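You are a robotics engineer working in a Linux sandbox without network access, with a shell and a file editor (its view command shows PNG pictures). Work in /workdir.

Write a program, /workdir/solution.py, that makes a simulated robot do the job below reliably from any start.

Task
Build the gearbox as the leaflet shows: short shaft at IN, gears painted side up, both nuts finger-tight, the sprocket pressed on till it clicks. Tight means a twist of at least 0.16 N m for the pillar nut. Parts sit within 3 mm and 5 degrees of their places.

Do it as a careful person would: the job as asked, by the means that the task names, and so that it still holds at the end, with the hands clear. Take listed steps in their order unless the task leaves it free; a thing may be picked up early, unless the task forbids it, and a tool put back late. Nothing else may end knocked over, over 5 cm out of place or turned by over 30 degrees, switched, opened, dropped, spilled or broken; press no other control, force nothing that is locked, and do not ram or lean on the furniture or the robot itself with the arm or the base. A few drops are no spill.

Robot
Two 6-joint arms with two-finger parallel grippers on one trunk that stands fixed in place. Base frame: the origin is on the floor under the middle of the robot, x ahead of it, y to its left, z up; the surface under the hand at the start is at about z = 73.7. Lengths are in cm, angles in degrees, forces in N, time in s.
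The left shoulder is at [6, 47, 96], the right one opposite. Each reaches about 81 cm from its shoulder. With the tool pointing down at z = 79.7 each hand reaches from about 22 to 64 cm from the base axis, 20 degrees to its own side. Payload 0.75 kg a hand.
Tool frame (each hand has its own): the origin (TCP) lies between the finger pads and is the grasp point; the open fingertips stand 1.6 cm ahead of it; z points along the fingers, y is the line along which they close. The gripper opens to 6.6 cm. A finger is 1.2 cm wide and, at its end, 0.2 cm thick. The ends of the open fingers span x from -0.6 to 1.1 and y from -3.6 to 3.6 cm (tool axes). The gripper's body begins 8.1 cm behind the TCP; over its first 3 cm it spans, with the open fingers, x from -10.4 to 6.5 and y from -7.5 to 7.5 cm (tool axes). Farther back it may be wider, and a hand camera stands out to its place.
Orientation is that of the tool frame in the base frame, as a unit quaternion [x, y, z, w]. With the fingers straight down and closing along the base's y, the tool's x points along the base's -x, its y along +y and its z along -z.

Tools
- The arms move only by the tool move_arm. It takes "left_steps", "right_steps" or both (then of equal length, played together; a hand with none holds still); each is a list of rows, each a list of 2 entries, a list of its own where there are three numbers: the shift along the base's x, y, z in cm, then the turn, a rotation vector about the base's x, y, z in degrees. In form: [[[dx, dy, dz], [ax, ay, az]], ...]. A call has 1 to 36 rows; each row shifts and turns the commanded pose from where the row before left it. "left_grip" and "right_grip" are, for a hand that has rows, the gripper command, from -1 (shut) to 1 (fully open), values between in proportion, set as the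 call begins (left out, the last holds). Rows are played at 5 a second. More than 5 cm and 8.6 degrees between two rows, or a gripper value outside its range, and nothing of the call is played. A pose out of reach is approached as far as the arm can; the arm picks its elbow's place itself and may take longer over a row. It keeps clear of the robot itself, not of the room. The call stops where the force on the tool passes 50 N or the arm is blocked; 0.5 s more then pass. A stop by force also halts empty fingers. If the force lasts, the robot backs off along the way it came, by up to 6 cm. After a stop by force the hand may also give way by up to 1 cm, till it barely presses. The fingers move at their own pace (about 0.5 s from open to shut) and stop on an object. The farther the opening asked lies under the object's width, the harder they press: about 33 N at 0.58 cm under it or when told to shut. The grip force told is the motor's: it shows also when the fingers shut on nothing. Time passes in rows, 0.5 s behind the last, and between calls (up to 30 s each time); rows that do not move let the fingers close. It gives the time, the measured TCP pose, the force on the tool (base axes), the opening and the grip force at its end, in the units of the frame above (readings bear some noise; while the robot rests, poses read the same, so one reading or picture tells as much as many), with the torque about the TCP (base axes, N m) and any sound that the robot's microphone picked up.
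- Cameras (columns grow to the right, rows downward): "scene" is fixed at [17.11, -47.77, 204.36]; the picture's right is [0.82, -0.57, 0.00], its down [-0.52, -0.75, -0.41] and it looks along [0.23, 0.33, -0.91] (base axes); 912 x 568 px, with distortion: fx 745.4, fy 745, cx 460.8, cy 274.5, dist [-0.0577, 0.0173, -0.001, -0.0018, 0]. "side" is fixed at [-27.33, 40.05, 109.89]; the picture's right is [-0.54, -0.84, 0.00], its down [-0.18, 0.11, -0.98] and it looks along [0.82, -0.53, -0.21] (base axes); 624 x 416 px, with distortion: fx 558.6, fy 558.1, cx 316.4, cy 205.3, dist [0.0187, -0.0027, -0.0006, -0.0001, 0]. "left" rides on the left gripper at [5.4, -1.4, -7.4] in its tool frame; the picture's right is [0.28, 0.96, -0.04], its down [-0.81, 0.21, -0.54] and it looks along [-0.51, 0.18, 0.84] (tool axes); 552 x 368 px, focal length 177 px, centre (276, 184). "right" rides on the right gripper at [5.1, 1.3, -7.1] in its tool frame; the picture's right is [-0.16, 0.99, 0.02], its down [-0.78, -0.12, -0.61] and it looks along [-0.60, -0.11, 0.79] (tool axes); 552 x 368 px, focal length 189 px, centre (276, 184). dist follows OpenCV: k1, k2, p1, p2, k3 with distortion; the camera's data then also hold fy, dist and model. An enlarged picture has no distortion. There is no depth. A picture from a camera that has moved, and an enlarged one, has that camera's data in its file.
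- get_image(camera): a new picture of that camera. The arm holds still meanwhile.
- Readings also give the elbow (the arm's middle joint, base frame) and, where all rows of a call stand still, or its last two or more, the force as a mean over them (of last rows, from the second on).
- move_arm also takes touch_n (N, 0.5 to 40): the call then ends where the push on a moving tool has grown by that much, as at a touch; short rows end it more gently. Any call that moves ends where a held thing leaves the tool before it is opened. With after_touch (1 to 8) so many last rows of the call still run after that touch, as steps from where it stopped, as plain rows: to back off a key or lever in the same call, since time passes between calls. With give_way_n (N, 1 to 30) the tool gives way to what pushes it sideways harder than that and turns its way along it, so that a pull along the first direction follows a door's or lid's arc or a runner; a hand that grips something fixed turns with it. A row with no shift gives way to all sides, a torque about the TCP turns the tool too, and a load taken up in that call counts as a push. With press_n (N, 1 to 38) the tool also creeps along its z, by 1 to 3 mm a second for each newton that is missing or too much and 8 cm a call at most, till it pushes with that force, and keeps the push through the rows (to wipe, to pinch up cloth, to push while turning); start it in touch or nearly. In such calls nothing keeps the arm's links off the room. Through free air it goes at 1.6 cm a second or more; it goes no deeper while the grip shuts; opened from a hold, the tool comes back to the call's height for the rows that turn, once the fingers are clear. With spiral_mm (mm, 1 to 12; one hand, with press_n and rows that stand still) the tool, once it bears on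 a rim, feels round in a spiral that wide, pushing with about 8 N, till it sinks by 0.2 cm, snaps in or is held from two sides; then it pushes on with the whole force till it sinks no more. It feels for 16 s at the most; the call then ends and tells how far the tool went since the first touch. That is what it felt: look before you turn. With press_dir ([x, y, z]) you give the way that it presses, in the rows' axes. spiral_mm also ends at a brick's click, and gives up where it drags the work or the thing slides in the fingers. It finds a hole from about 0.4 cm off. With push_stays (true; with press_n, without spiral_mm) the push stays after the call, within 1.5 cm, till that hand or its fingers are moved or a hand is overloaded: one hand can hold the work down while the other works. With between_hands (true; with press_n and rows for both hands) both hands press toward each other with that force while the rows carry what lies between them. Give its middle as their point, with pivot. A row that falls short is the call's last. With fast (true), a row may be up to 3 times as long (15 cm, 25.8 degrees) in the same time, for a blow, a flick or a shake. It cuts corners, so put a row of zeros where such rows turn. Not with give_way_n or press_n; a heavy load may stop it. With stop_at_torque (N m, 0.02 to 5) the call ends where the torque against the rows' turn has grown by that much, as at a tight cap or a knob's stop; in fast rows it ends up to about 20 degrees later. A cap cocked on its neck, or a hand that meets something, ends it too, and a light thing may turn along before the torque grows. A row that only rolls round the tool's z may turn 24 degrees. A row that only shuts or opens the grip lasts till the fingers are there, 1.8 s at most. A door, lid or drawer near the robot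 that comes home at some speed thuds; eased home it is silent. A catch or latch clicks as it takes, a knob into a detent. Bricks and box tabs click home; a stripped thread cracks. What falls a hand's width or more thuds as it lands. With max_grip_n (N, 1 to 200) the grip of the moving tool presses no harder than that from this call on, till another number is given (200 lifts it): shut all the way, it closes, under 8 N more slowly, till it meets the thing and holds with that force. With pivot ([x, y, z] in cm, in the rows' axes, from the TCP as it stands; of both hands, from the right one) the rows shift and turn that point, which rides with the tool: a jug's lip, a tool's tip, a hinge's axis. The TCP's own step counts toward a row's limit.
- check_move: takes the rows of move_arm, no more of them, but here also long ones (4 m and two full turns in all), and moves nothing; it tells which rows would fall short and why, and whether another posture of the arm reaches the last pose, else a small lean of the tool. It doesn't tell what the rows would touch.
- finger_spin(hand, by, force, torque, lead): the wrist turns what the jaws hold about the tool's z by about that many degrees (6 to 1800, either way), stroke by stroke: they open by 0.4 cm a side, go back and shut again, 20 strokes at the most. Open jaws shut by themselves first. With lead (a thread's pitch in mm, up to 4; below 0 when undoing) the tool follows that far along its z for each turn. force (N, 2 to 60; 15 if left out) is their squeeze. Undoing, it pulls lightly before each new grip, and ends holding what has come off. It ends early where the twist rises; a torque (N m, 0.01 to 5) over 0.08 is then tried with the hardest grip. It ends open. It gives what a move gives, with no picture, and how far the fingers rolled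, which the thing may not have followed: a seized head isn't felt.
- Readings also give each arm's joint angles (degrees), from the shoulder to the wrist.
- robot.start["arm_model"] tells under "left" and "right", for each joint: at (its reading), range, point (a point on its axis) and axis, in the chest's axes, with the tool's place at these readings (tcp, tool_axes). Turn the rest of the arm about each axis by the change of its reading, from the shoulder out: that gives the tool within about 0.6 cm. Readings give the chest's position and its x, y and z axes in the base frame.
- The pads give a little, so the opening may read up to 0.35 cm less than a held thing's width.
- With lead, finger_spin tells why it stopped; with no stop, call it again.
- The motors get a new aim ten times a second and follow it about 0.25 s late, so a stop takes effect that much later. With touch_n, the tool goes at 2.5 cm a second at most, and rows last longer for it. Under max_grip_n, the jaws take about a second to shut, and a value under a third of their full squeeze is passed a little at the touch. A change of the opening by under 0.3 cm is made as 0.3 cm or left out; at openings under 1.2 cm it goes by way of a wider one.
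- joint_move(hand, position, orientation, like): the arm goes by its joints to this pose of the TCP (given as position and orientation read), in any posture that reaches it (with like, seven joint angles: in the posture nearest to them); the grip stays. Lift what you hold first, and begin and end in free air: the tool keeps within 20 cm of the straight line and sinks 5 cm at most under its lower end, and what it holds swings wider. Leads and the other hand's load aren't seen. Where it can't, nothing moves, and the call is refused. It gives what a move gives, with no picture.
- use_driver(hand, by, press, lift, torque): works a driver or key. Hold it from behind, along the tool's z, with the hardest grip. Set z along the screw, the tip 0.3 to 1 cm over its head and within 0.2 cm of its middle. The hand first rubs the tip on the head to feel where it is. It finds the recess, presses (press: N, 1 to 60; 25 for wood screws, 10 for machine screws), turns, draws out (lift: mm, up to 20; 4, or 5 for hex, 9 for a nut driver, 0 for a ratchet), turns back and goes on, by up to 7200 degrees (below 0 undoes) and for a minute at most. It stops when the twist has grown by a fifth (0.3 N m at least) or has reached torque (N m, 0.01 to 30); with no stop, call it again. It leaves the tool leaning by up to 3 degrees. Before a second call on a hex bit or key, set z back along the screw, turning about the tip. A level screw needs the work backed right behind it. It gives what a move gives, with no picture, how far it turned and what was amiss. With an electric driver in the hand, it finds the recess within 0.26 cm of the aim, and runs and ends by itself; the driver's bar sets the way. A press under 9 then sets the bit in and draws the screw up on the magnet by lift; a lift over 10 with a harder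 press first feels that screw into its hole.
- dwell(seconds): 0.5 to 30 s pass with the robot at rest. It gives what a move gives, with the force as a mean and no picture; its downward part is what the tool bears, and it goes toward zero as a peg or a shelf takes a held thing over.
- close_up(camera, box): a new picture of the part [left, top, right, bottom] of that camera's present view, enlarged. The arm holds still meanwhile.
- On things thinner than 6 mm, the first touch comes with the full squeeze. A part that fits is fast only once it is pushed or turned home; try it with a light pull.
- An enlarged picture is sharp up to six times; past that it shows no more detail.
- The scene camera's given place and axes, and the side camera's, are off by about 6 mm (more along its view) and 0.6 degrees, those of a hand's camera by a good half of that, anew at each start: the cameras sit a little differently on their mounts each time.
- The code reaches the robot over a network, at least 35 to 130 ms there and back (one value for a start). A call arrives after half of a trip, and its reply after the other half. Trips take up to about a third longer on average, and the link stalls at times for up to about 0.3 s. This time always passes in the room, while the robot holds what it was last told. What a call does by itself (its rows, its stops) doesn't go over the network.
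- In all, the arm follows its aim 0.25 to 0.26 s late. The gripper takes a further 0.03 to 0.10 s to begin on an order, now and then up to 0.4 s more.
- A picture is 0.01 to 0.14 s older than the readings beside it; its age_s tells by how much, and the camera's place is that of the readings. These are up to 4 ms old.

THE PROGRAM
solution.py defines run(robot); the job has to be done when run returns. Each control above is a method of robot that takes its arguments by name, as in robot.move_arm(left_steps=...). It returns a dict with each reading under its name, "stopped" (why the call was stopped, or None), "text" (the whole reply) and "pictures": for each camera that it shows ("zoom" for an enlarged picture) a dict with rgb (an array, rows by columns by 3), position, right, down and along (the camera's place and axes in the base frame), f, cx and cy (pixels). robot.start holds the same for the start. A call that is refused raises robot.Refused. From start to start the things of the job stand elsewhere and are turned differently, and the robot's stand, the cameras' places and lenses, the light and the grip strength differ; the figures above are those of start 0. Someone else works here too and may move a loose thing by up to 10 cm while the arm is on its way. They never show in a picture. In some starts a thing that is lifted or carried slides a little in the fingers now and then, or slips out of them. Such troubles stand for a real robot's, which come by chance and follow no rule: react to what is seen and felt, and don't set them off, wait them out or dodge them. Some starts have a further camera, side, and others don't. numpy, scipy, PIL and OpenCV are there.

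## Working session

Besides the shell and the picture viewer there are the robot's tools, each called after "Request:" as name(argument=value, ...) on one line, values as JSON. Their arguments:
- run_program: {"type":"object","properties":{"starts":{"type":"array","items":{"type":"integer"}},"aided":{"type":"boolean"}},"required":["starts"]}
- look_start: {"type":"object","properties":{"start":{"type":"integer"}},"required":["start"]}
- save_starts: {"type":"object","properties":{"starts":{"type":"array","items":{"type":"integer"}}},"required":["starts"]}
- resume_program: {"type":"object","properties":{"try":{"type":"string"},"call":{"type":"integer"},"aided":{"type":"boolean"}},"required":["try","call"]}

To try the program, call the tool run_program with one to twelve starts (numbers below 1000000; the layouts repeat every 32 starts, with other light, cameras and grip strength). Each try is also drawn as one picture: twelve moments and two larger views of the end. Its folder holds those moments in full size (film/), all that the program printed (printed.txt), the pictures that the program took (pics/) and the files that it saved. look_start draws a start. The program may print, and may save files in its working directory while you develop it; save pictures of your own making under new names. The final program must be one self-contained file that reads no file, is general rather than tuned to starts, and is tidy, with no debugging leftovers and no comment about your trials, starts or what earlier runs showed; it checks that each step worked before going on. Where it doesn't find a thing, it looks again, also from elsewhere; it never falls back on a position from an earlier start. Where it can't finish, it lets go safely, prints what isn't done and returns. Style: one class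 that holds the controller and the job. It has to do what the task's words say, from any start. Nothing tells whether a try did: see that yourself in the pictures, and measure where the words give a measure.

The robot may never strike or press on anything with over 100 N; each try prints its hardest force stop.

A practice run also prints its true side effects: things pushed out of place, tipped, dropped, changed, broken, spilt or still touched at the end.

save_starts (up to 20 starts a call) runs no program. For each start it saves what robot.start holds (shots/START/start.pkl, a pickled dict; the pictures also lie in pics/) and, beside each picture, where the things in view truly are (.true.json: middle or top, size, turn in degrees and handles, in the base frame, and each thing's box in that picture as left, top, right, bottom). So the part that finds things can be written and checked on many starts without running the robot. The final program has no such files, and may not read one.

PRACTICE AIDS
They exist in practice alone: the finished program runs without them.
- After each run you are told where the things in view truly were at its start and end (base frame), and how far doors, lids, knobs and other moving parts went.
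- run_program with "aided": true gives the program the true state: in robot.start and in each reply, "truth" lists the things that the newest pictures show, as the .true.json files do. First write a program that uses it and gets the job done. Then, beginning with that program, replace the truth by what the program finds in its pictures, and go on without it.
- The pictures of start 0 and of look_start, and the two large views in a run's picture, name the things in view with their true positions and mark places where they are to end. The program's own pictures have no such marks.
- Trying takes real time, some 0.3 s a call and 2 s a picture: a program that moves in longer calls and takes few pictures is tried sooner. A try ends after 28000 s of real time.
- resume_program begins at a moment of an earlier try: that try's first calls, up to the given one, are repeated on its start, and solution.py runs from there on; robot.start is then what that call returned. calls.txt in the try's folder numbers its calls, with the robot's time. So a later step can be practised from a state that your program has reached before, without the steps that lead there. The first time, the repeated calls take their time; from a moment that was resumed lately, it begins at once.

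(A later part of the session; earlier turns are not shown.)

Request:
run_program(starts=[20,21,22,23,24,25,26,27,28,29,30,31])

```text
start 20: the program ran to its end; ended at 1553 s after 867 calls; force stops 0; side effects: none; picture: runs/030_start20/film.png
truly, at the start (base frame, cm): short shaft middle [54.3, 30.8, 78.5], turned -84.0 degrees; long shaft middle [54.9, 25.6, 79.2], turned -84.0 degrees; small red gear middle [57.9, 13.2, 74.8], turned -33.0 degrees; large red gear middle [48.6, -7.4, 74.8], turned 64.0 degrees; large yellow gear middle [39.3, 34.7, 74.8], turned 4.0 degrees; small yellow gear middle [38.4, 27.5, 74.8], turned -25.0 degrees; small blue gear middle [36.4, -1.8, 74.8], turned 26.0 degrees; large blue gear middle [44.0, 28.4, 74.8], turned 146.0 degrees; ball bearing middle [49.3, -15.2, 74.8], turned -89.0 degrees; ball bearing middle [35.0, -25.1, 74.8], turned 112.0 degrees; bearing plate middle [35.2, 9.6, 74.7], turned -7.0 degrees; pillar nut middle [43.5, -14.9, 74.8], turned -29.0 degrees; pillar nut middle [26.7, 26.4, 74.8], turned -66.0 degrees; chain sprocket middle [58.4, -1.8, 74.8], turned 77.0 degrees; oil pipe middle [39.1, -31.9, 77.4], turned -84.0 degrees; tappet bucket middle [53.4, -27.9, 75.5], turned -127.0 degrees
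truly, at the end (base frame, cm): short shaft middle [49.5, 11.1, 79.1], turned -90.0 degrees; long shaft middle [49.9, 7.1, 79.8], turned -92.0 degrees; small red gear middle [49.4, 11.1, 78.1], turned -30.0 degrees; large red gear middle [49.9, 7.1, 78.1], turned 53.0 degrees; large yellow gear middle [49.5, 11.1, 79.4], turned 39.0 degrees; small yellow gear middle [49.9, 7.1, 79.4], turned 64.0 degrees; small blue gear middle [49.4, 11.1, 80.7], turned 41.0 degrees; large blue gear middle [49.9, 7.1, 80.7], turned 171.0 degrees; ball bearing middle [49.5, 11.1, 82.1], turned -27.0 degrees; ball bearing middle [49.9, 7.1, 82.0], turned -114.0 degrees; bearing plate middle [49.7, 9.1, 82.6], turned -84.0 degrees; pillar nut middle [50.4, 2.1, 83.8], turned -65.0 degrees; pillar nut middle [48.9, 16.0, 83.8], turned 18.0 degrees; chain sprocket middle [49.9, 7.1, 84.0], turned 97.0 degrees; camshaft middle [40.2, -51.0, 77.7], turned -84.0 degrees; oil pipe middle [39.1, -31.9, 77.4], turned -84.0 degrees

start 21: the program ran to its end; ended at 1657 s after 949 calls; force stops 0; side effects: none; picture: runs/030_start21/film.png
truly, at the start (base frame, cm): short shaft middle [54.1, 21.3, 77.6], turned -75.0 degrees; long shaft middle [52.7, 26.5, 78.3], turned -75.0 degrees; small red gear middle [30.1, 4.8, 73.8], turned -169.0 degrees; large red gear middle [44.6, 20.6, 73.8], turned 48.0 degrees; large yellow gear middle [53.4, -11.9, 73.8], turned 137.0 degrees; small yellow gear middle [40.3, -14.4, 73.8], turned -86.0 degrees; small blue gear middle [27.0, 19.8, 73.8], turned 15.0 degrees; large blue gear middle [38.9, -7.6, 73.8], turned -72.0 degrees; ball bearing middle [46.1, 26.1, 73.8], turned 153.0 degrees; ball bearing middle [57.7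, 9.3, 73.8], turned 85.0 degrees; bearing plate middle [37.2, 6.7, 73.7], turned -80.0 degrees; pillar nut middle [64.2, -9.8, 73.8], turned 1.0 degrees; pillar nut middle [52.1, -25.3, 73.8], turned 146.0 degrees; chain sprocket middle [64.4, -17.5, 73.9], turned 5.0 degrees; orange plug lead middle [41.3, 57.4, 73.5]; oil pipe middle [46.7, -37.8, 76.4], turned -75.0 degrees
truly, at the end (base frame, cm): short shaft middle [50.7, 6.2, 78.1], turned -67.0 degrees; long shaft middle [51.8, 2.3, 78.9], turned -62.0 degrees; small red gear middle [50.7, 6.2, 77.2], turned -107.0 degrees; large red gear middle [51.8, 2.3, 77.2], turned 76.0 degrees; large yellow gear middle [50.7, 6.1, 78.5], turned 153.0 degrees; small yellow gear middle [51.8, 2.3, 78.5], turned -29.0 degrees; small blue gear middle [50.8, 6.2, 79.8], turned 96.0 degrees; large blue gear middle [51.8, 2.3, 79.8], turned -59.0 degrees; ball bearing middle [50.7, 6.2, 81.2], turned 162.0 degrees; ball bearing middle [51.7, 2.3, 81.2], turned 119.0 degrees; bearing plate middle [51.2, 4.2, 81.7], turned -75.0 degrees; pillar nut middle [53.0, -2.6, 82.9], turned -18.0 degrees; pillar nut middle [49.5, 11.1, 82.9], turned -78.0 degrees; chain sprocket middle [51.8, 2.3, 83.1], turned 54.0 degrees; oil pipe middle [46.7, -37.8, 76.4], turned -75.0 degrees; orange plug lead middle [41.3, 57.4, 73.5]

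start 22: the program ran to its end; ended at 1653 s after 1042 calls; force stops 0; side effects: none; picture: runs/030_start22/film.png
truly, at the start (base frame, cm): short shaft middle [56.3, 20.7, 79.5], turned -80.0 degrees; long shaft middle [57.3, 15.2, 80.3], turned -80.0 degrees; small red gear middle [42.9, 9.0, 75.6], turned -155.0 degrees; large red gear middle [46.3, 19.5, 75.6], turned -173.0 degrees; large yellow gear middle [47.3, -15.5, 75.6], turned 176.0 degrees; small yellow gear middle [33.5, 15.1, 75.6], turned 146.0 degrees; small blue gear middle [38.1, -31.1, 75.6], turned -65.0 degrees; large blue gear middle [54.3, -30.0, 75.6], turned -154.0 degrees; ball bearing middle [61.1, -13.2, 75.5], turned 92.0 degrees; ball bearing middle [68.0, -27.4, 75.5], turned 171.0 degrees; bearing plate middle [38.1, 2.4, 75.5], turned -78.0 degrees; pillar nut middle [59.0, 4.9, 75.6], turned -57.0 degrees; pillar nut middle [47.1, 14.1, 75.6], turned -31.0 degrees; chain sprocket middle [53.9, -18.3, 75.6], turned -134.0 degrees
truly, at the end (base frame, cm): short shaft middle [52.7, 0.6, 80.1], turned -87.0 degrees; long shaft middle [53.4, -3.6, 80.9], turned -77.0 degrees; small red gear middle [52.7, 0.5, 79.0], turned -144.0 degrees; large red gear middle [53.4, -3.5, 79.1], turned -134.0 degrees; large yellow gear middle [52.7, 0.6, 80.4], turned 166.0 degrees; small yellow gear middle [53.4, -3.5, 80.4], turned 155.0 degrees; small blue gear middle [52.7, 0.6, 81.8], turned -160.0 degrees; large blue gear middle [53.4, -3.5, 81.8], turned -29.0 degrees; ball bearing middle [52.7, 0.6, 83.2], turned 51.0 degrees; ball bearing middle [53.4, -3.6, 83.2], turned -159.0 degrees; bearing plate middle [53.0, -1.5, 83.8], turned -80.0 degrees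; pillar nut middle [54.3, -8.7, 85.1], turned -86.0 degrees; pillar nut middle [51.8, 5.8, 85.1], turned 26.0 degrees; chain sprocket middle [53.4, -3.6, 85.3], turned -147.0 degrees; oil pipe middle [45.0, -43.0, 78.0], turned -80.0 degrees; tappet bucket middle [49.7, -40.2, 76.1], turned -93.0 degrees

start 23: the program ran to its end; ended at 1423 s after 768 calls; force stops 0; side effects: none; picture: runs/030_start23/film.png
truly, at the start (base frame, cm): short shaft middle [55.2, 16.8, 79.2], turned -96.0 degrees; long shaft middle [54.6, 11.3, 79.9], turned -96.0 degrees; small red gear middle [46.3, 11.3, 75.3], turned 76.0 degrees; large red gear middle [42.3, -17.7, 75.3], turned -68.0 degrees; large yellow gear middle [34.4, 17.7, 75.3], turned -127.0 degrees; small yellow gear middle [32.1, -12.8, 75.3], turned -95.0 degrees; small blue gear middle [45.8, -27.6, 75.3], turned -153.0 degrees; large blue gear middle [48.9, -22.5, 75.3], turned -46.0 degrees; ball bearing middle [45.7, 16.5, 75.3], turned 166.0 degrees; ball bearing middle [35.1, -3.8, 75.3], turned -57.0 degrees; bearing plate middle [28.3, 7.2, 75.2], turned -96.0 degrees; pillar nut middle [28.7, -19.2, 75.3], turned 71.0 degrees; pillar nut middle [37.6, 7.4, 75.3], turned -150.0 degrees; chain sprocket middle [54.6, -15.0, 75.4], turned -129.0 degrees; oil pipe middle [26.9, -41.4, 77.9], turned -96.0 degrees; tappet bucket middle [37.2, -36.6, 75.9], turned -147.0 degrees
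truly, at the end (base frame, cm): short shaft middle [46.2, -1.6, 79.7], turned -110.0 degrees; long shaft middle [45.8, -5.7, 80.5], turned -100.0 degrees; small red gear middle [46.2, -1.6, 78.7], turned 72.0 degrees; large red gear middle [45.8, -5.7, 78.7], turned -94.0 degrees; large yellow gear middle [46.2, -1.6, 80.1], turned -76.0 degrees; small yellow gear middle [45.7, -5.7, 80.1], turned -125.0 degrees; small blue gear middle [46.2, -1.5, 81.5], turned 88.0 degrees; large blue gear middle [45.7, -5.7, 81.5], turned -51.0 degrees; ball bearing middle [46.2, -1.6, 82.8], turned -168.0 degrees; ball bearing middle [45.8, -5.7, 82.9], turned -67.0 degrees; bearing plate middle [46.0, -3.6, 83.4], turned -96.0 degrees; pillar nut middle [45.2, -10.8, 84.7], turned 90.0 degrees; pillar nut middle [46.7, 3.6, 84.7], turned -53.0 degrees; chain sprocket middle [45.8, -5.6, 84.8], turned -120.0 degrees; oil pipe middle [26.9, -41.4, 77.9], turned -96.0 degrees; tappet bucket middle [35.2, -47.6, 75.9], turned -59.0 degrees

start 24: the program ran to its end; ended at 1577 s after 820 calls; force stops 0; side effects: none; picture: runs/030_start24/film.png
truly, at the start (base frame, cm): short shaft middle [44.3, 31.6, 78.1], turned -76.0 degrees; long shaft middle [45.6, 26.5, 78.8], turned -76.0 degrees; small red gear middle [40.6, 23.2, 74.4], turned -162.0 degrees; large red gear middle [53.7, 35.6, 74.4], turned 46.0 degrees; large yellow gear middle [31.2, 21.0, 74.4], turned 22.0 degrees; small yellow gear middle [29.5, -1.5, 74.4], turned -46.0 degrees; small blue gear middle [55.6, -2.5, 74.4], turned 59.0 degrees; large blue gear middle [30.6, 29.7, 74.4], turned -25.0 degrees; ball bearing middle [48.3, -20.0, 74.3], turned -104.0 degrees; ball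 bearing middle [32.1, -11.8, 74.3], turned 82.0 degrees; bearing plate middle [23.1, 12.5, 74.3], turned 87.0 degrees; pillar nut middle [25.8, 28.3, 74.4], turned 24.0 degrees; pillar nut middle [54.5, -14.2, 74.4], turned -167.0 degrees; chain sprocket middle [49.8, -9.5, 74.4], turned -55.0 degrees; tappet bucket middle [43.5, -25.2, 75.1], turned -101.0 degrees; oil pipe middle [38.1, -32.6, 77.0], turned -76.0 degrees
truly, at the end (base frame, cm): short shaft middle [42.3, 11.3, 78.6], turned -110.0 degrees; long shaft middle [43.3, 7.5, 79.4], turned -70.0 degrees; small red gear middle [42.3, 11.3, 77.7], turned -97.0 degrees; large red gear middle [43.3, 7.5, 77.7], turned 31.0 degrees; large yellow gear middle [42.3, 11.4, 79.0], turned 58.0 degrees; small yellow gear middle [43.3, 7.5, 79.0], turned -6.0 degrees; small blue gear middle [42.3, 11.4, 80.3], turned 90.0 degrees; large blue gear middle [43.3, 7.5, 80.3], turned 45.0 degrees; ball bearing middle [43.3, 7.5, 81.6], turned 36.0 degrees; ball bearing middle [42.3, 11.3, 81.6], turned 77.0 degrees; bearing plate middle [42.8, 9.5, 82.2], turned -76.0 degrees; pillar nut middle [41.1, 16.2, 83.4], turned -151.0 degrees; pillar nut middle [44.5, 2.7, 83.4], turned 29.0 degrees; chain sprocket middle [43.3, 7.5, 83.6], turned -65.0 degrees; camshaft middle [41.9, -51.5, 77.4], turned -76.0 degrees; oil pipe middle [38.1, -32.6, 77.0], turned -76.0 degrees

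start 25: the program ran to its end; ended at 1564 s after 919 calls; force stops 0; side effects: none; picture: runs/030_start25/film.png
truly, at the start (base frame, cm): short shaft middle [57.7, 25.3, 78.7], turned -90.0 degrees; long shaft middle [57.7, 19.7, 79.5], turned -90.0 degrees; small red gear middle [58.1, -7.9, 74.8], turned 179.0 degrees; large red gear middle [30.6, -16.5, 74.8], turned 23.0 degrees; large yellow gear middle [44.8, -23.8, 74.8], turned -69.0 degrees; small yellow gear middle [51.9, 24.2, 74.8], turned 9.0 degrees; small blue gear middle [37.7, -5.6, 74.8], turned 64.0 degrees; large blue gear middle [42.6, 23.4, 74.8], turned 78.0 degrees; ball bearing middle [49.3, 30.2, 74.8], turned -67.0 degrees; ball bearing middle [47.6, 20.8, 74.8], turned 91.0 degrees; bearing plate middle [33.7, 10.1, 74.7], turned 77.0 degrees; pillar nut middle [33.2, 22.0, 74.8], turned 67.0 degrees; pillar nut middle [51.8, -13.2, 74.8], turned 26.0 degrees; chain sprocket middle [44.9, -14.3, 74.9], turned -57.0 degrees; oil pipe middle [36.2, -35.7, 77.6], turned -90.0 degrees; tappet bucket middle [48.7, -31.2, 75.5], turned -54.0 degrees
truly, at the end (base frame, cm): short shaft middle [50.9, 6.0, 79.3], turned -104.0 degrees; long shaft middle [50.9, 1.8, 80.1], turned -92.0 degrees; small red gear middle [50.9, 6.0, 78.3], turned -96.0 degrees; large red gear middle [50.9, 1.9, 78.3], turned -41.0 degrees; large yellow gear middle [50.9, 6.1, 79.7], turned 41.0 degrees; small yellow gear middle [50.9, 1.9, 79.7], turned -9.0 degrees; small blue gear middle [50.8, 6.0, 81.1], turned 74.0 degrees; large blue gear middle [50.9, 1.8, 81.1], turned 94.0 degrees; ball bearing middle [50.9, 6.0, 82.5], turned -52.0 degrees; ball bearing middle [50.9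, 1.9, 82.5], turned 115.0 degrees; bearing plate middle [50.9, 4.0, 83.0], turned 91.0 degrees; pillar nut middle [50.8, 11.3, 84.3], turned 22.0 degrees; pillar nut middle [50.9, -3.5, 84.3], turned -156.0 degrees; chain sprocket middle [50.9, 1.8, 84.5], turned -67.0 degrees; oil pipe middle [36.2, -35.7, 77.6], turned -90.0 degrees; camshaft middle [35.4, -54.9, 77.6], turned -90.0 degrees

start 26: the program ran to its end; ended at 2016 s after 1069 calls; force stops 0; side effects: none; picture: runs/030_start26/film.png
truly, at the start (base frame, cm): short shaft middle [57.5, 20.9, 78.6], turned -80.0 degrees; long shaft middle [58.5, 15.4, 79.4], turned -80.0 degrees; small red gear middle [60.2, -22.5, 74.7], turned -158.0 degrees; large red gear middle [65.1, -27.5, 74.7], turned -131.0 degrees; large yellow gear middle [42.7, 10.8, 74.7], turned -71.0 degrees; small yellow gear middle [37.0, 14.8, 74.7], turned -134.0 degrees; small blue gear middle [52.5, 25.0, 74.7], turned -176.0 degrees; large blue gear middle [54.6, -17.2, 74.7], turned 35.0 degrees; ball bearing middle [49.4, 17.2, 74.7], turned -145.0 degrees; ball bearing middle [41.8, -17.2, 74.7], turned -149.0 degrees; bearing plate middle [41.0, -3.3, 74.6], turned 102.0 degrees; pillar nut middle [62.7, -3.8, 74.7], turned 26.0 degrees; pillar nut middle [29.1, 18.0, 74.7], turned 104.0 degrees; chain sprocket middle [44.3, -23.0, 74.8], turned 31.0 degrees; oil pipe middle [46.2, -42.8, 77.5], turned -80.0 degrees; tappet bucket middle [57.5, -36.8, 75.4], turned -102.0 degrees
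truly, at the end (base frame, cm): short shaft middle [53.9, 0.8, 79.2], turned -75.0 degrees; long shaft middle [54.6, -3.4, 80.0], turned -72.0 degrees; small red gear middle [53.9, 0.8, 78.2], turned -164.0 degrees; large red gear middle [54.6, -3.4, 78.2], turned -77.0 degrees; large yellow gear middle [53.9, 0.8, 79.6], turned -21.0 degrees; small yellow gear middle [54.6, -3.4, 79.6], turned -116.0 degrees; small blue gear middle [53.9, 0.7, 81.0], turned -160.0 degrees; large blue gear middle [54.6, -3.4, 81.0], turned 39.0 degrees; ball bearing middle [53.9, 0.8, 82.4], turned -125.0 degrees; ball bearing middle [54.6, -3.4, 82.4], turned 176.0 degrees; bearing plate middle [54.3, -1.3, 82.9], turned 99.0 degrees; pillar nut middle [62.7, -3.8, 74.7], turned 26.0 degrees; pillar nut middle [53.0, 6.0, 84.2], turned 145.0 degrees; chain sprocket middle [44.3, -23.0, 74.8], turned 31.0 degrees; oil pipe middle [46.2, -42.8, 77.5], turned -80.0 degrees; camshaft middle [48.5, -61.8, 77.3], turned -80.0 degrees
Stopped, as the nut is out of reach. Not done: nut, sprocket.

start 27: the program ran to its end; ended at 1319 s after 691 calls; force stops 0; side effects: none; picture: runs/030_start27/film.png
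truly, at the start (base frame, cm): short shaft middle [45.3, 31.4, 78.1], turned -77.0 degrees; long shaft middle [46.5, 26.1, 78.9], turned -77.0 degrees; small red gear middle [40.4, 26.8, 74.3], turned 90.0 degrees; large red gear middle [35.8, -17.0, 74.3], turned 12.0 degrees; large yellow gear middle [23.5, 24.5, 74.3], turned -23.0 degrees; small yellow gear middle [34.5, 9.3, 74.3], turned 176.0 degrees; small blue gear middle [51.7, 10.6, 74.3], turned -54.0 degrees; large blue gear middle [45.6, -18.8, 74.3], turned 122.0 degrees; ball bearing middle [42.9, -5.3, 74.2], turned -146.0 degrees; ball bearing middle [28.7, 0.2, 74.2], turned 143.0 degrees; bearing plate middle [44.1, 38.6, 74.2], turned 164.0 degrees; pillar nut middle [37.2, 23.5, 74.3], turned 99.0 degrees; pillar nut middle [54.4, -5.9, 74.3], turned -163.0 degrees; chain sprocket middle [51.8, -11.9, 74.3], turned 117.0 degrees; tappet bucket middle [39.6, -27.5, 74.8], turned -130.0 degrees; oil pipe middle [37.4, -32.8, 76.8], turned -77.0 degrees
truly, at the end (base frame, cm): short shaft middle [42.7, 11.1, 78.7], turned -112.0 degrees; long shaft middle [43.6, 7.1, 79.4], turned -68.0 degrees; small red gear middle [42.8, 11.1, 77.7], turned 170.0 degrees; large red gear middle [43.6, 7.1, 77.7], turned -59.0 degrees; large yellow gear middle [42.7, 11.1, 79.0], turned 78.0 degrees; small yellow gear middle [43.6, 7.1, 79.0], turned 61.0 degrees; small blue gear middle [42.7, 11.1, 80.4], turned -54.0 degrees; large blue gear middle [43.6, 7.1, 80.4], turned -114.0 degrees; ball bearing middle [43.6, 7.1, 81.7], turned -158.0 degrees; ball bearing middle [42.7, 11.1, 81.7], turned 167.0 degrees; bearing plate middle [43.1, 9.2, 82.3], turned -77.0 degrees; pillar nut middle [41.6,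 16.1, 83.5], turned -109.0 degrees; pillar nut middle [44.8, 2.1, 83.5], turned -46.0 degrees; chain sprocket middle [43.6, 7.1, 83.7], turned 98.0 degrees; camshaft middle [40.7, -51.6, 77.0], turned -77.0 degrees; oil pipe middle [37.4, -32.8, 76.8], turned -77.0 degrees

start 28: the program ran to its end; ended at 1361 s after 740 calls; force stops 0; side effects: none; picture: runs/030_start28/film.png
truly, at the start (base frame, cm): short shaft middle [52.7, 10.0, 78.3], turned -90.0 degrees; long shaft middle [52.7, 15.2, 79.1], turned -90.0 degrees; small red gear middle [40.9, -32.7, 74.7], turned -11.0 degrees; large red gear middle [46.0, 17.8, 74.7], turned 113.0 degrees; large yellow gear middle [37.5, -24.1, 74.7], turned -101.0 degrees; small yellow gear middle [57.0, -17.4, 74.7], turned -71.0 degrees; small blue gear middle [25.8, 16.2, 74.7], turned -163.0 degrees; large blue gear middle [54.2, 1.4, 74.7], turned 144.0 degrees; ball bearing middle [54.8, -30.9, 74.6], turned 87.0 degrees; ball bearing middle [53.9, -9.2, 74.6], turned 136.0 degrees; bearing plate middle [31.0, -0.5, 74.6], turned -67.0 degrees; pillar nut middle [38.4, 11.3, 74.7], turned -17.0 degrees; pillar nut middle [25.6, -32.3, 74.7], turned 139.0 degrees; chain sprocket middle [48.5, -22.8, 74.7], turned 153.0 degrees; tappet bucket middle [44.6, -39.0, 75.5], turned -65.0 degrees; oil pipe middle [30.9, -45.5, 77.2], turned -90.0 degrees
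truly, at the end (base frame, cm): short shaft middle [45.8, -4.0, 78.9], turned -88.0 degrees; long shaft middle [45.7, -7.9, 79.6], turned -80.0 degrees; small red gear middle [45.7, -4.0, 77.9], turned 154.0 degrees; large red gear middle [45.7, -7.9, 77.9], turned 128.0 degrees; large yellow gear middle [45.8, -4.0, 79.2], turned -151.0 degrees; small yellow gear middle [45.8, -7.8, 79.2], turned -47.0 degrees; small blue gear middle [45.8, -4.0, 80.5], turned -88.0 degrees; large blue gear middle [45.7, -7.9, 80.5], turned 134.0 degrees; ball bearing middle [45.8, -4.0, 81.8], turned -144.0 degrees; ball bearing middle [45.7, -7.9, 81.8], turned 135.0 degrees; bearing plate middle [45.8, -5.9, 82.3], turned -90.0 degrees; pillar nut middle [45.8, -12.8, 83.5], turned -63.0 degrees; pillar nut middle [45.7, 0.9, 83.5], turned -84.0 degrees; chain sprocket middle [45.7, -7.9, 83.7], turned 142.0 degrees; oil pipe middle [30.9, -45.5, 77.2], turned -90.0 degrees; tappet bucket middle [36.3, -44.3, 75.5], turned -136.0 degrees

start 29: the program ran to its end; ended at 1664 s after 868 calls; force stops 0; side effects: none; picture: runs/030_start29/film.png
truly, at the start (base frame, cm): short shaft middle [52.3, 9.3, 77.4], turned -98.0 degrees; long shaft middle [51.6, 4.0, 78.2], turned -98.0 degrees; small red gear middle [49.3, -25.3, 73.7], turned 170.0 degrees; large red gear middle [41.6, 3.5, 73.7], turned -176.0 degrees; large yellow gear middle [35.7, -38.8, 73.7], turned -99.0 degrees; small yellow gear middle [33.8, -28.4, 73.7], turned 114.0 degrees; small blue gear middle [39.4, -29.3, 73.7], turned 90.0 degrees; large blue gear middle [33.4, -7.3, 73.7], turned -142.0 degrees; ball bearing middle [52.0, -2.2, 73.7], turned 78.0 degrees;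 ball bearing middle [32.7, 3.5, 73.7], turned 178.0 degrees; bearing plate middle [23.8, -5.0, 73.6], turned -105.0 degrees; pillar nut middle [24.7, 13.6, 73.7], turned 143.0 degrees; pillar nut middle [48.9, -37.1, 73.7], turned -73.0 degrees; chain sprocket middle [34.6, 14.1, 73.8], turned 145.0 degrees; tappet bucket middle [44.2, -47.6, 74.5], turned -146.0 degrees; tappet bucket middle [33.9, -47.5, 74.5], turned -102.0 degrees
truly, at the end (base frame, cm): short shaft middle [42.8, -8.8, 78.0], turned -98.0 degrees; long shaft middle [42.3, -12.7, 78.8], turned -68.0 degrees; small red gear middle [42.8, -8.8, 77.0], turned 165.0 degrees; large red gear middle [42.3, -12.7, 77.0], turned -101.0 degrees; large yellow gear middle [42.8, -8.8, 78.4], turned -174.0 degrees; small yellow gear middle [42.3, -12.8, 78.4], turned 34.0 degrees; small blue gear middle [42.8, -8.8, 79.7], turned 60.0 degrees; large blue gear middle [42.3, -12.8, 79.7], turned 142.0 degrees; ball bearing middle [42.3, -12.7, 81.0], turned 103.0 degrees; ball bearing middle [42.8, -8.8, 81.0], turned 168.0 degrees; bearing plate middle [23.8, -5.0, 73.6], turned -105.0 degrees; pillar nut middle [24.7, 13.6, 73.7], turned 143.0 degrees; pillar nut middle [48.9, -37.1, 73.7], turned -73.0 degrees; chain sprocket middle [34.6, 14.1, 73.8], turned 145.0 degrees; oil pipe middle [22.5, -48.0, 76.2], turned -98.0 degrees; tappet bucket middle [33.9, -47.5, 74.5], turned -102.0 degrees
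Stopped, as the fingers don't get down beside the plate. Not done: plate, nut, nut, sprocket.

start 30: the program ran to its end; ended at 2059 s after 639 calls; force stops 0; side effects: none; picture: runs/030_start30/film.png
truly, at the start (base frame, cm): short shaft middle [53.9, 29.9, 78.5], turned -90.0 degrees; long shaft middle [53.9, 24.7, 79.3], turned -90.0 degrees; small red gear middle [47.3, -17.6, 74.9], turned 170.0 degrees; large red gear middle [37.9, 6.3, 74.9], turned -42.0 degrees; large yellow gear middle [41.6, -21.1, 74.9], turned -154.0 degrees; small yellow gear middle [50.7, 35.3, 74.9], turned 15.0 degrees; small blue gear middle [55.8, 20.0, 74.9], turned 38.0 degrees; large blue gear middle [56.2, -9.6, 74.9], turned -117.0 degrees; ball bearing middle [55.6, 1.6, 74.9], turned -56.0 degrees; ball bearing middle [34.5, -7.1, 74.9], turned -28.0 degrees; bearing plate middle [28.5, 20.5, 74.8], turned 81.0 degrees; pillar nut middle [35.1, 16.4, 74.9], turned 47.0 degrees; pillar nut middle [34.1, 32.2, 74.9], turned 105.0 degrees; chain sprocket middle [45.0, 29.3, 75.0], turned -74.0 degrees; oil pipe middle [31.8, -30.7, 77.4], turned -90.0 degrees; tappet bucket middle [47.7, -25.6, 75.6], turned -92.0 degrees
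truly, at the end (base frame, cm): short shaft middle [46.9, 10.8, 79.1], turned -101.0 degrees; long shaft middle [55.9, 24.4, 80.3], turned -104.0 degrees; small red gear middle [47.3, -17.6, 74.9], turned 170.0 degrees; large red gear middle [37.9, 6.3, 74.9], turned -42.0 degrees; large yellow gear middle [41.6, -21.1, 74.9], turned -154.0 degrees; small yellow gear middle [50.7, 35.3, 74.9], turned 15.0 degrees; small blue gear middle [55.8, 20.0, 74.9], turned 38.0 degrees; large blue gear middle [56.2, -9.6, 74.9], turned -117.0 degrees; ball bearing middle [55.6, 1.6, 74.9], turned -56.0 degrees; ball bearing middle [34.5, -7.1, 74.9], turned -28.0 degrees; bearing plate middle [28.5, 20.5, 74.8], turned 81.0 degrees; pillar nut middle [35.1, 16.4, 74.9], turned 47.0 degrees; pillar nut middle [34.1, 32.2, 74.9], turned 105.0 degrees; chain sprocket middle [45.0, 29.3, 75.0], turned -74.0 degrees; camshaft middle [30.7, -49.8, 77.9], turned -90.0 degrees; oil pipe middle [31.8, -30.7, 77.4], turned -90.0 degrees
Stopped, as the long shaft is not where it was. Not done: long shaft, small red gear, large red gear, large yellow gear, small yellow gear, small blue gear, large blue gear, bearing, bearing, plate, nut, nut, sprocket.

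start 31: the program ran to its end; ended at 1398 s after 749 calls; force stops 0; side effects: none; picture: runs/030_start31/film.png
truly, at the start (base frame, cm): short shaft middle [52.7, 19.1, 77.8], turned -79.0 degrees; long shaft middle [51.7, 24.6, 78.6], turned -79.0 degrees; small red gear middle [56.8, -22.2, 73.9], turned -68.0 degrees; large red gear middle [58.0, 19.1, 73.9], turned -67.0 degrees; large yellow gear middle [52.4, -14.5, 73.9], turned 137.0 degrees; small yellow gear middle [37.4, 24.8, 73.9], turned 77.0 degrees; small blue gear middle [39.0, -5.3, 73.9], turned -163.0 degrees; large blue gear middle [33.6, -15.6, 73.9], turned 15.0 degrees; ball bearing middle [40.5, -16.9, 73.8], turned 109.0 degrees; ball bearing middle [24.1, 22.7, 73.8], turned -3.0 degrees; bearing plate middle [28.3, 5.2, 73.8], turned 106.0 degrees; pillar nut middle [52.0, -19.3, 73.9], turned 45.0 degrees; pillar nut middle [36.8, 16.9, 73.9], turned -179.0 degrees; chain sprocket middle [32.2, 17.5, 73.9], turned 124.0 degrees; tappet bucket middle [48.7, -32.7, 74.4], turned -95.0 degrees; oil pipe middle [41.2, -39.3, 76.7], turned -79.0 degrees
truly, at the end (base frame, cm): short shaft middle [48.3, 4.4, 78.4], turned -78.0 degrees; long shaft middle [49.1, 0.2, 79.2], turned -68.0 degrees; small red gear middle [48.3, 4.4, 77.4], turned 36.0 degrees; large red gear middle [49.1, 0.2, 77.4], turned -137.0 degrees; large yellow gear middle [48.3, 4.4, 78.8], turned 122.0 degrees; small yellow gear middle [49.1, 0.2, 78.8], turned 127.0 degrees; small blue gear middle [48.3, 4.4, 80.2], turned -162.0 degrees; large blue gear middle [49.1, 0.3, 80.1], turned -35.0 degrees; ball bearing middle [49.1, 0.3, 81.5], turned 58.0 degrees; ball bearing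 middle [48.3, 4.4, 81.5], turned 91.0 degrees; bearing plate middle [48.7, 2.4, 82.1], turned -79.0 degrees; pillar nut middle [50.1, -4.9, 83.4], turned 131.0 degrees; pillar nut middle [47.3, 9.6, 83.4], turned -7.0 degrees; chain sprocket middle [49.1, 0.3, 83.6], turned -173.0 degrees; oil pipe middle [41.2, -39.3, 76.7], turned -79.0 degrees; tappet bucket middle [46.6, -38.6, 74.4], turned -52.0 degrees
```

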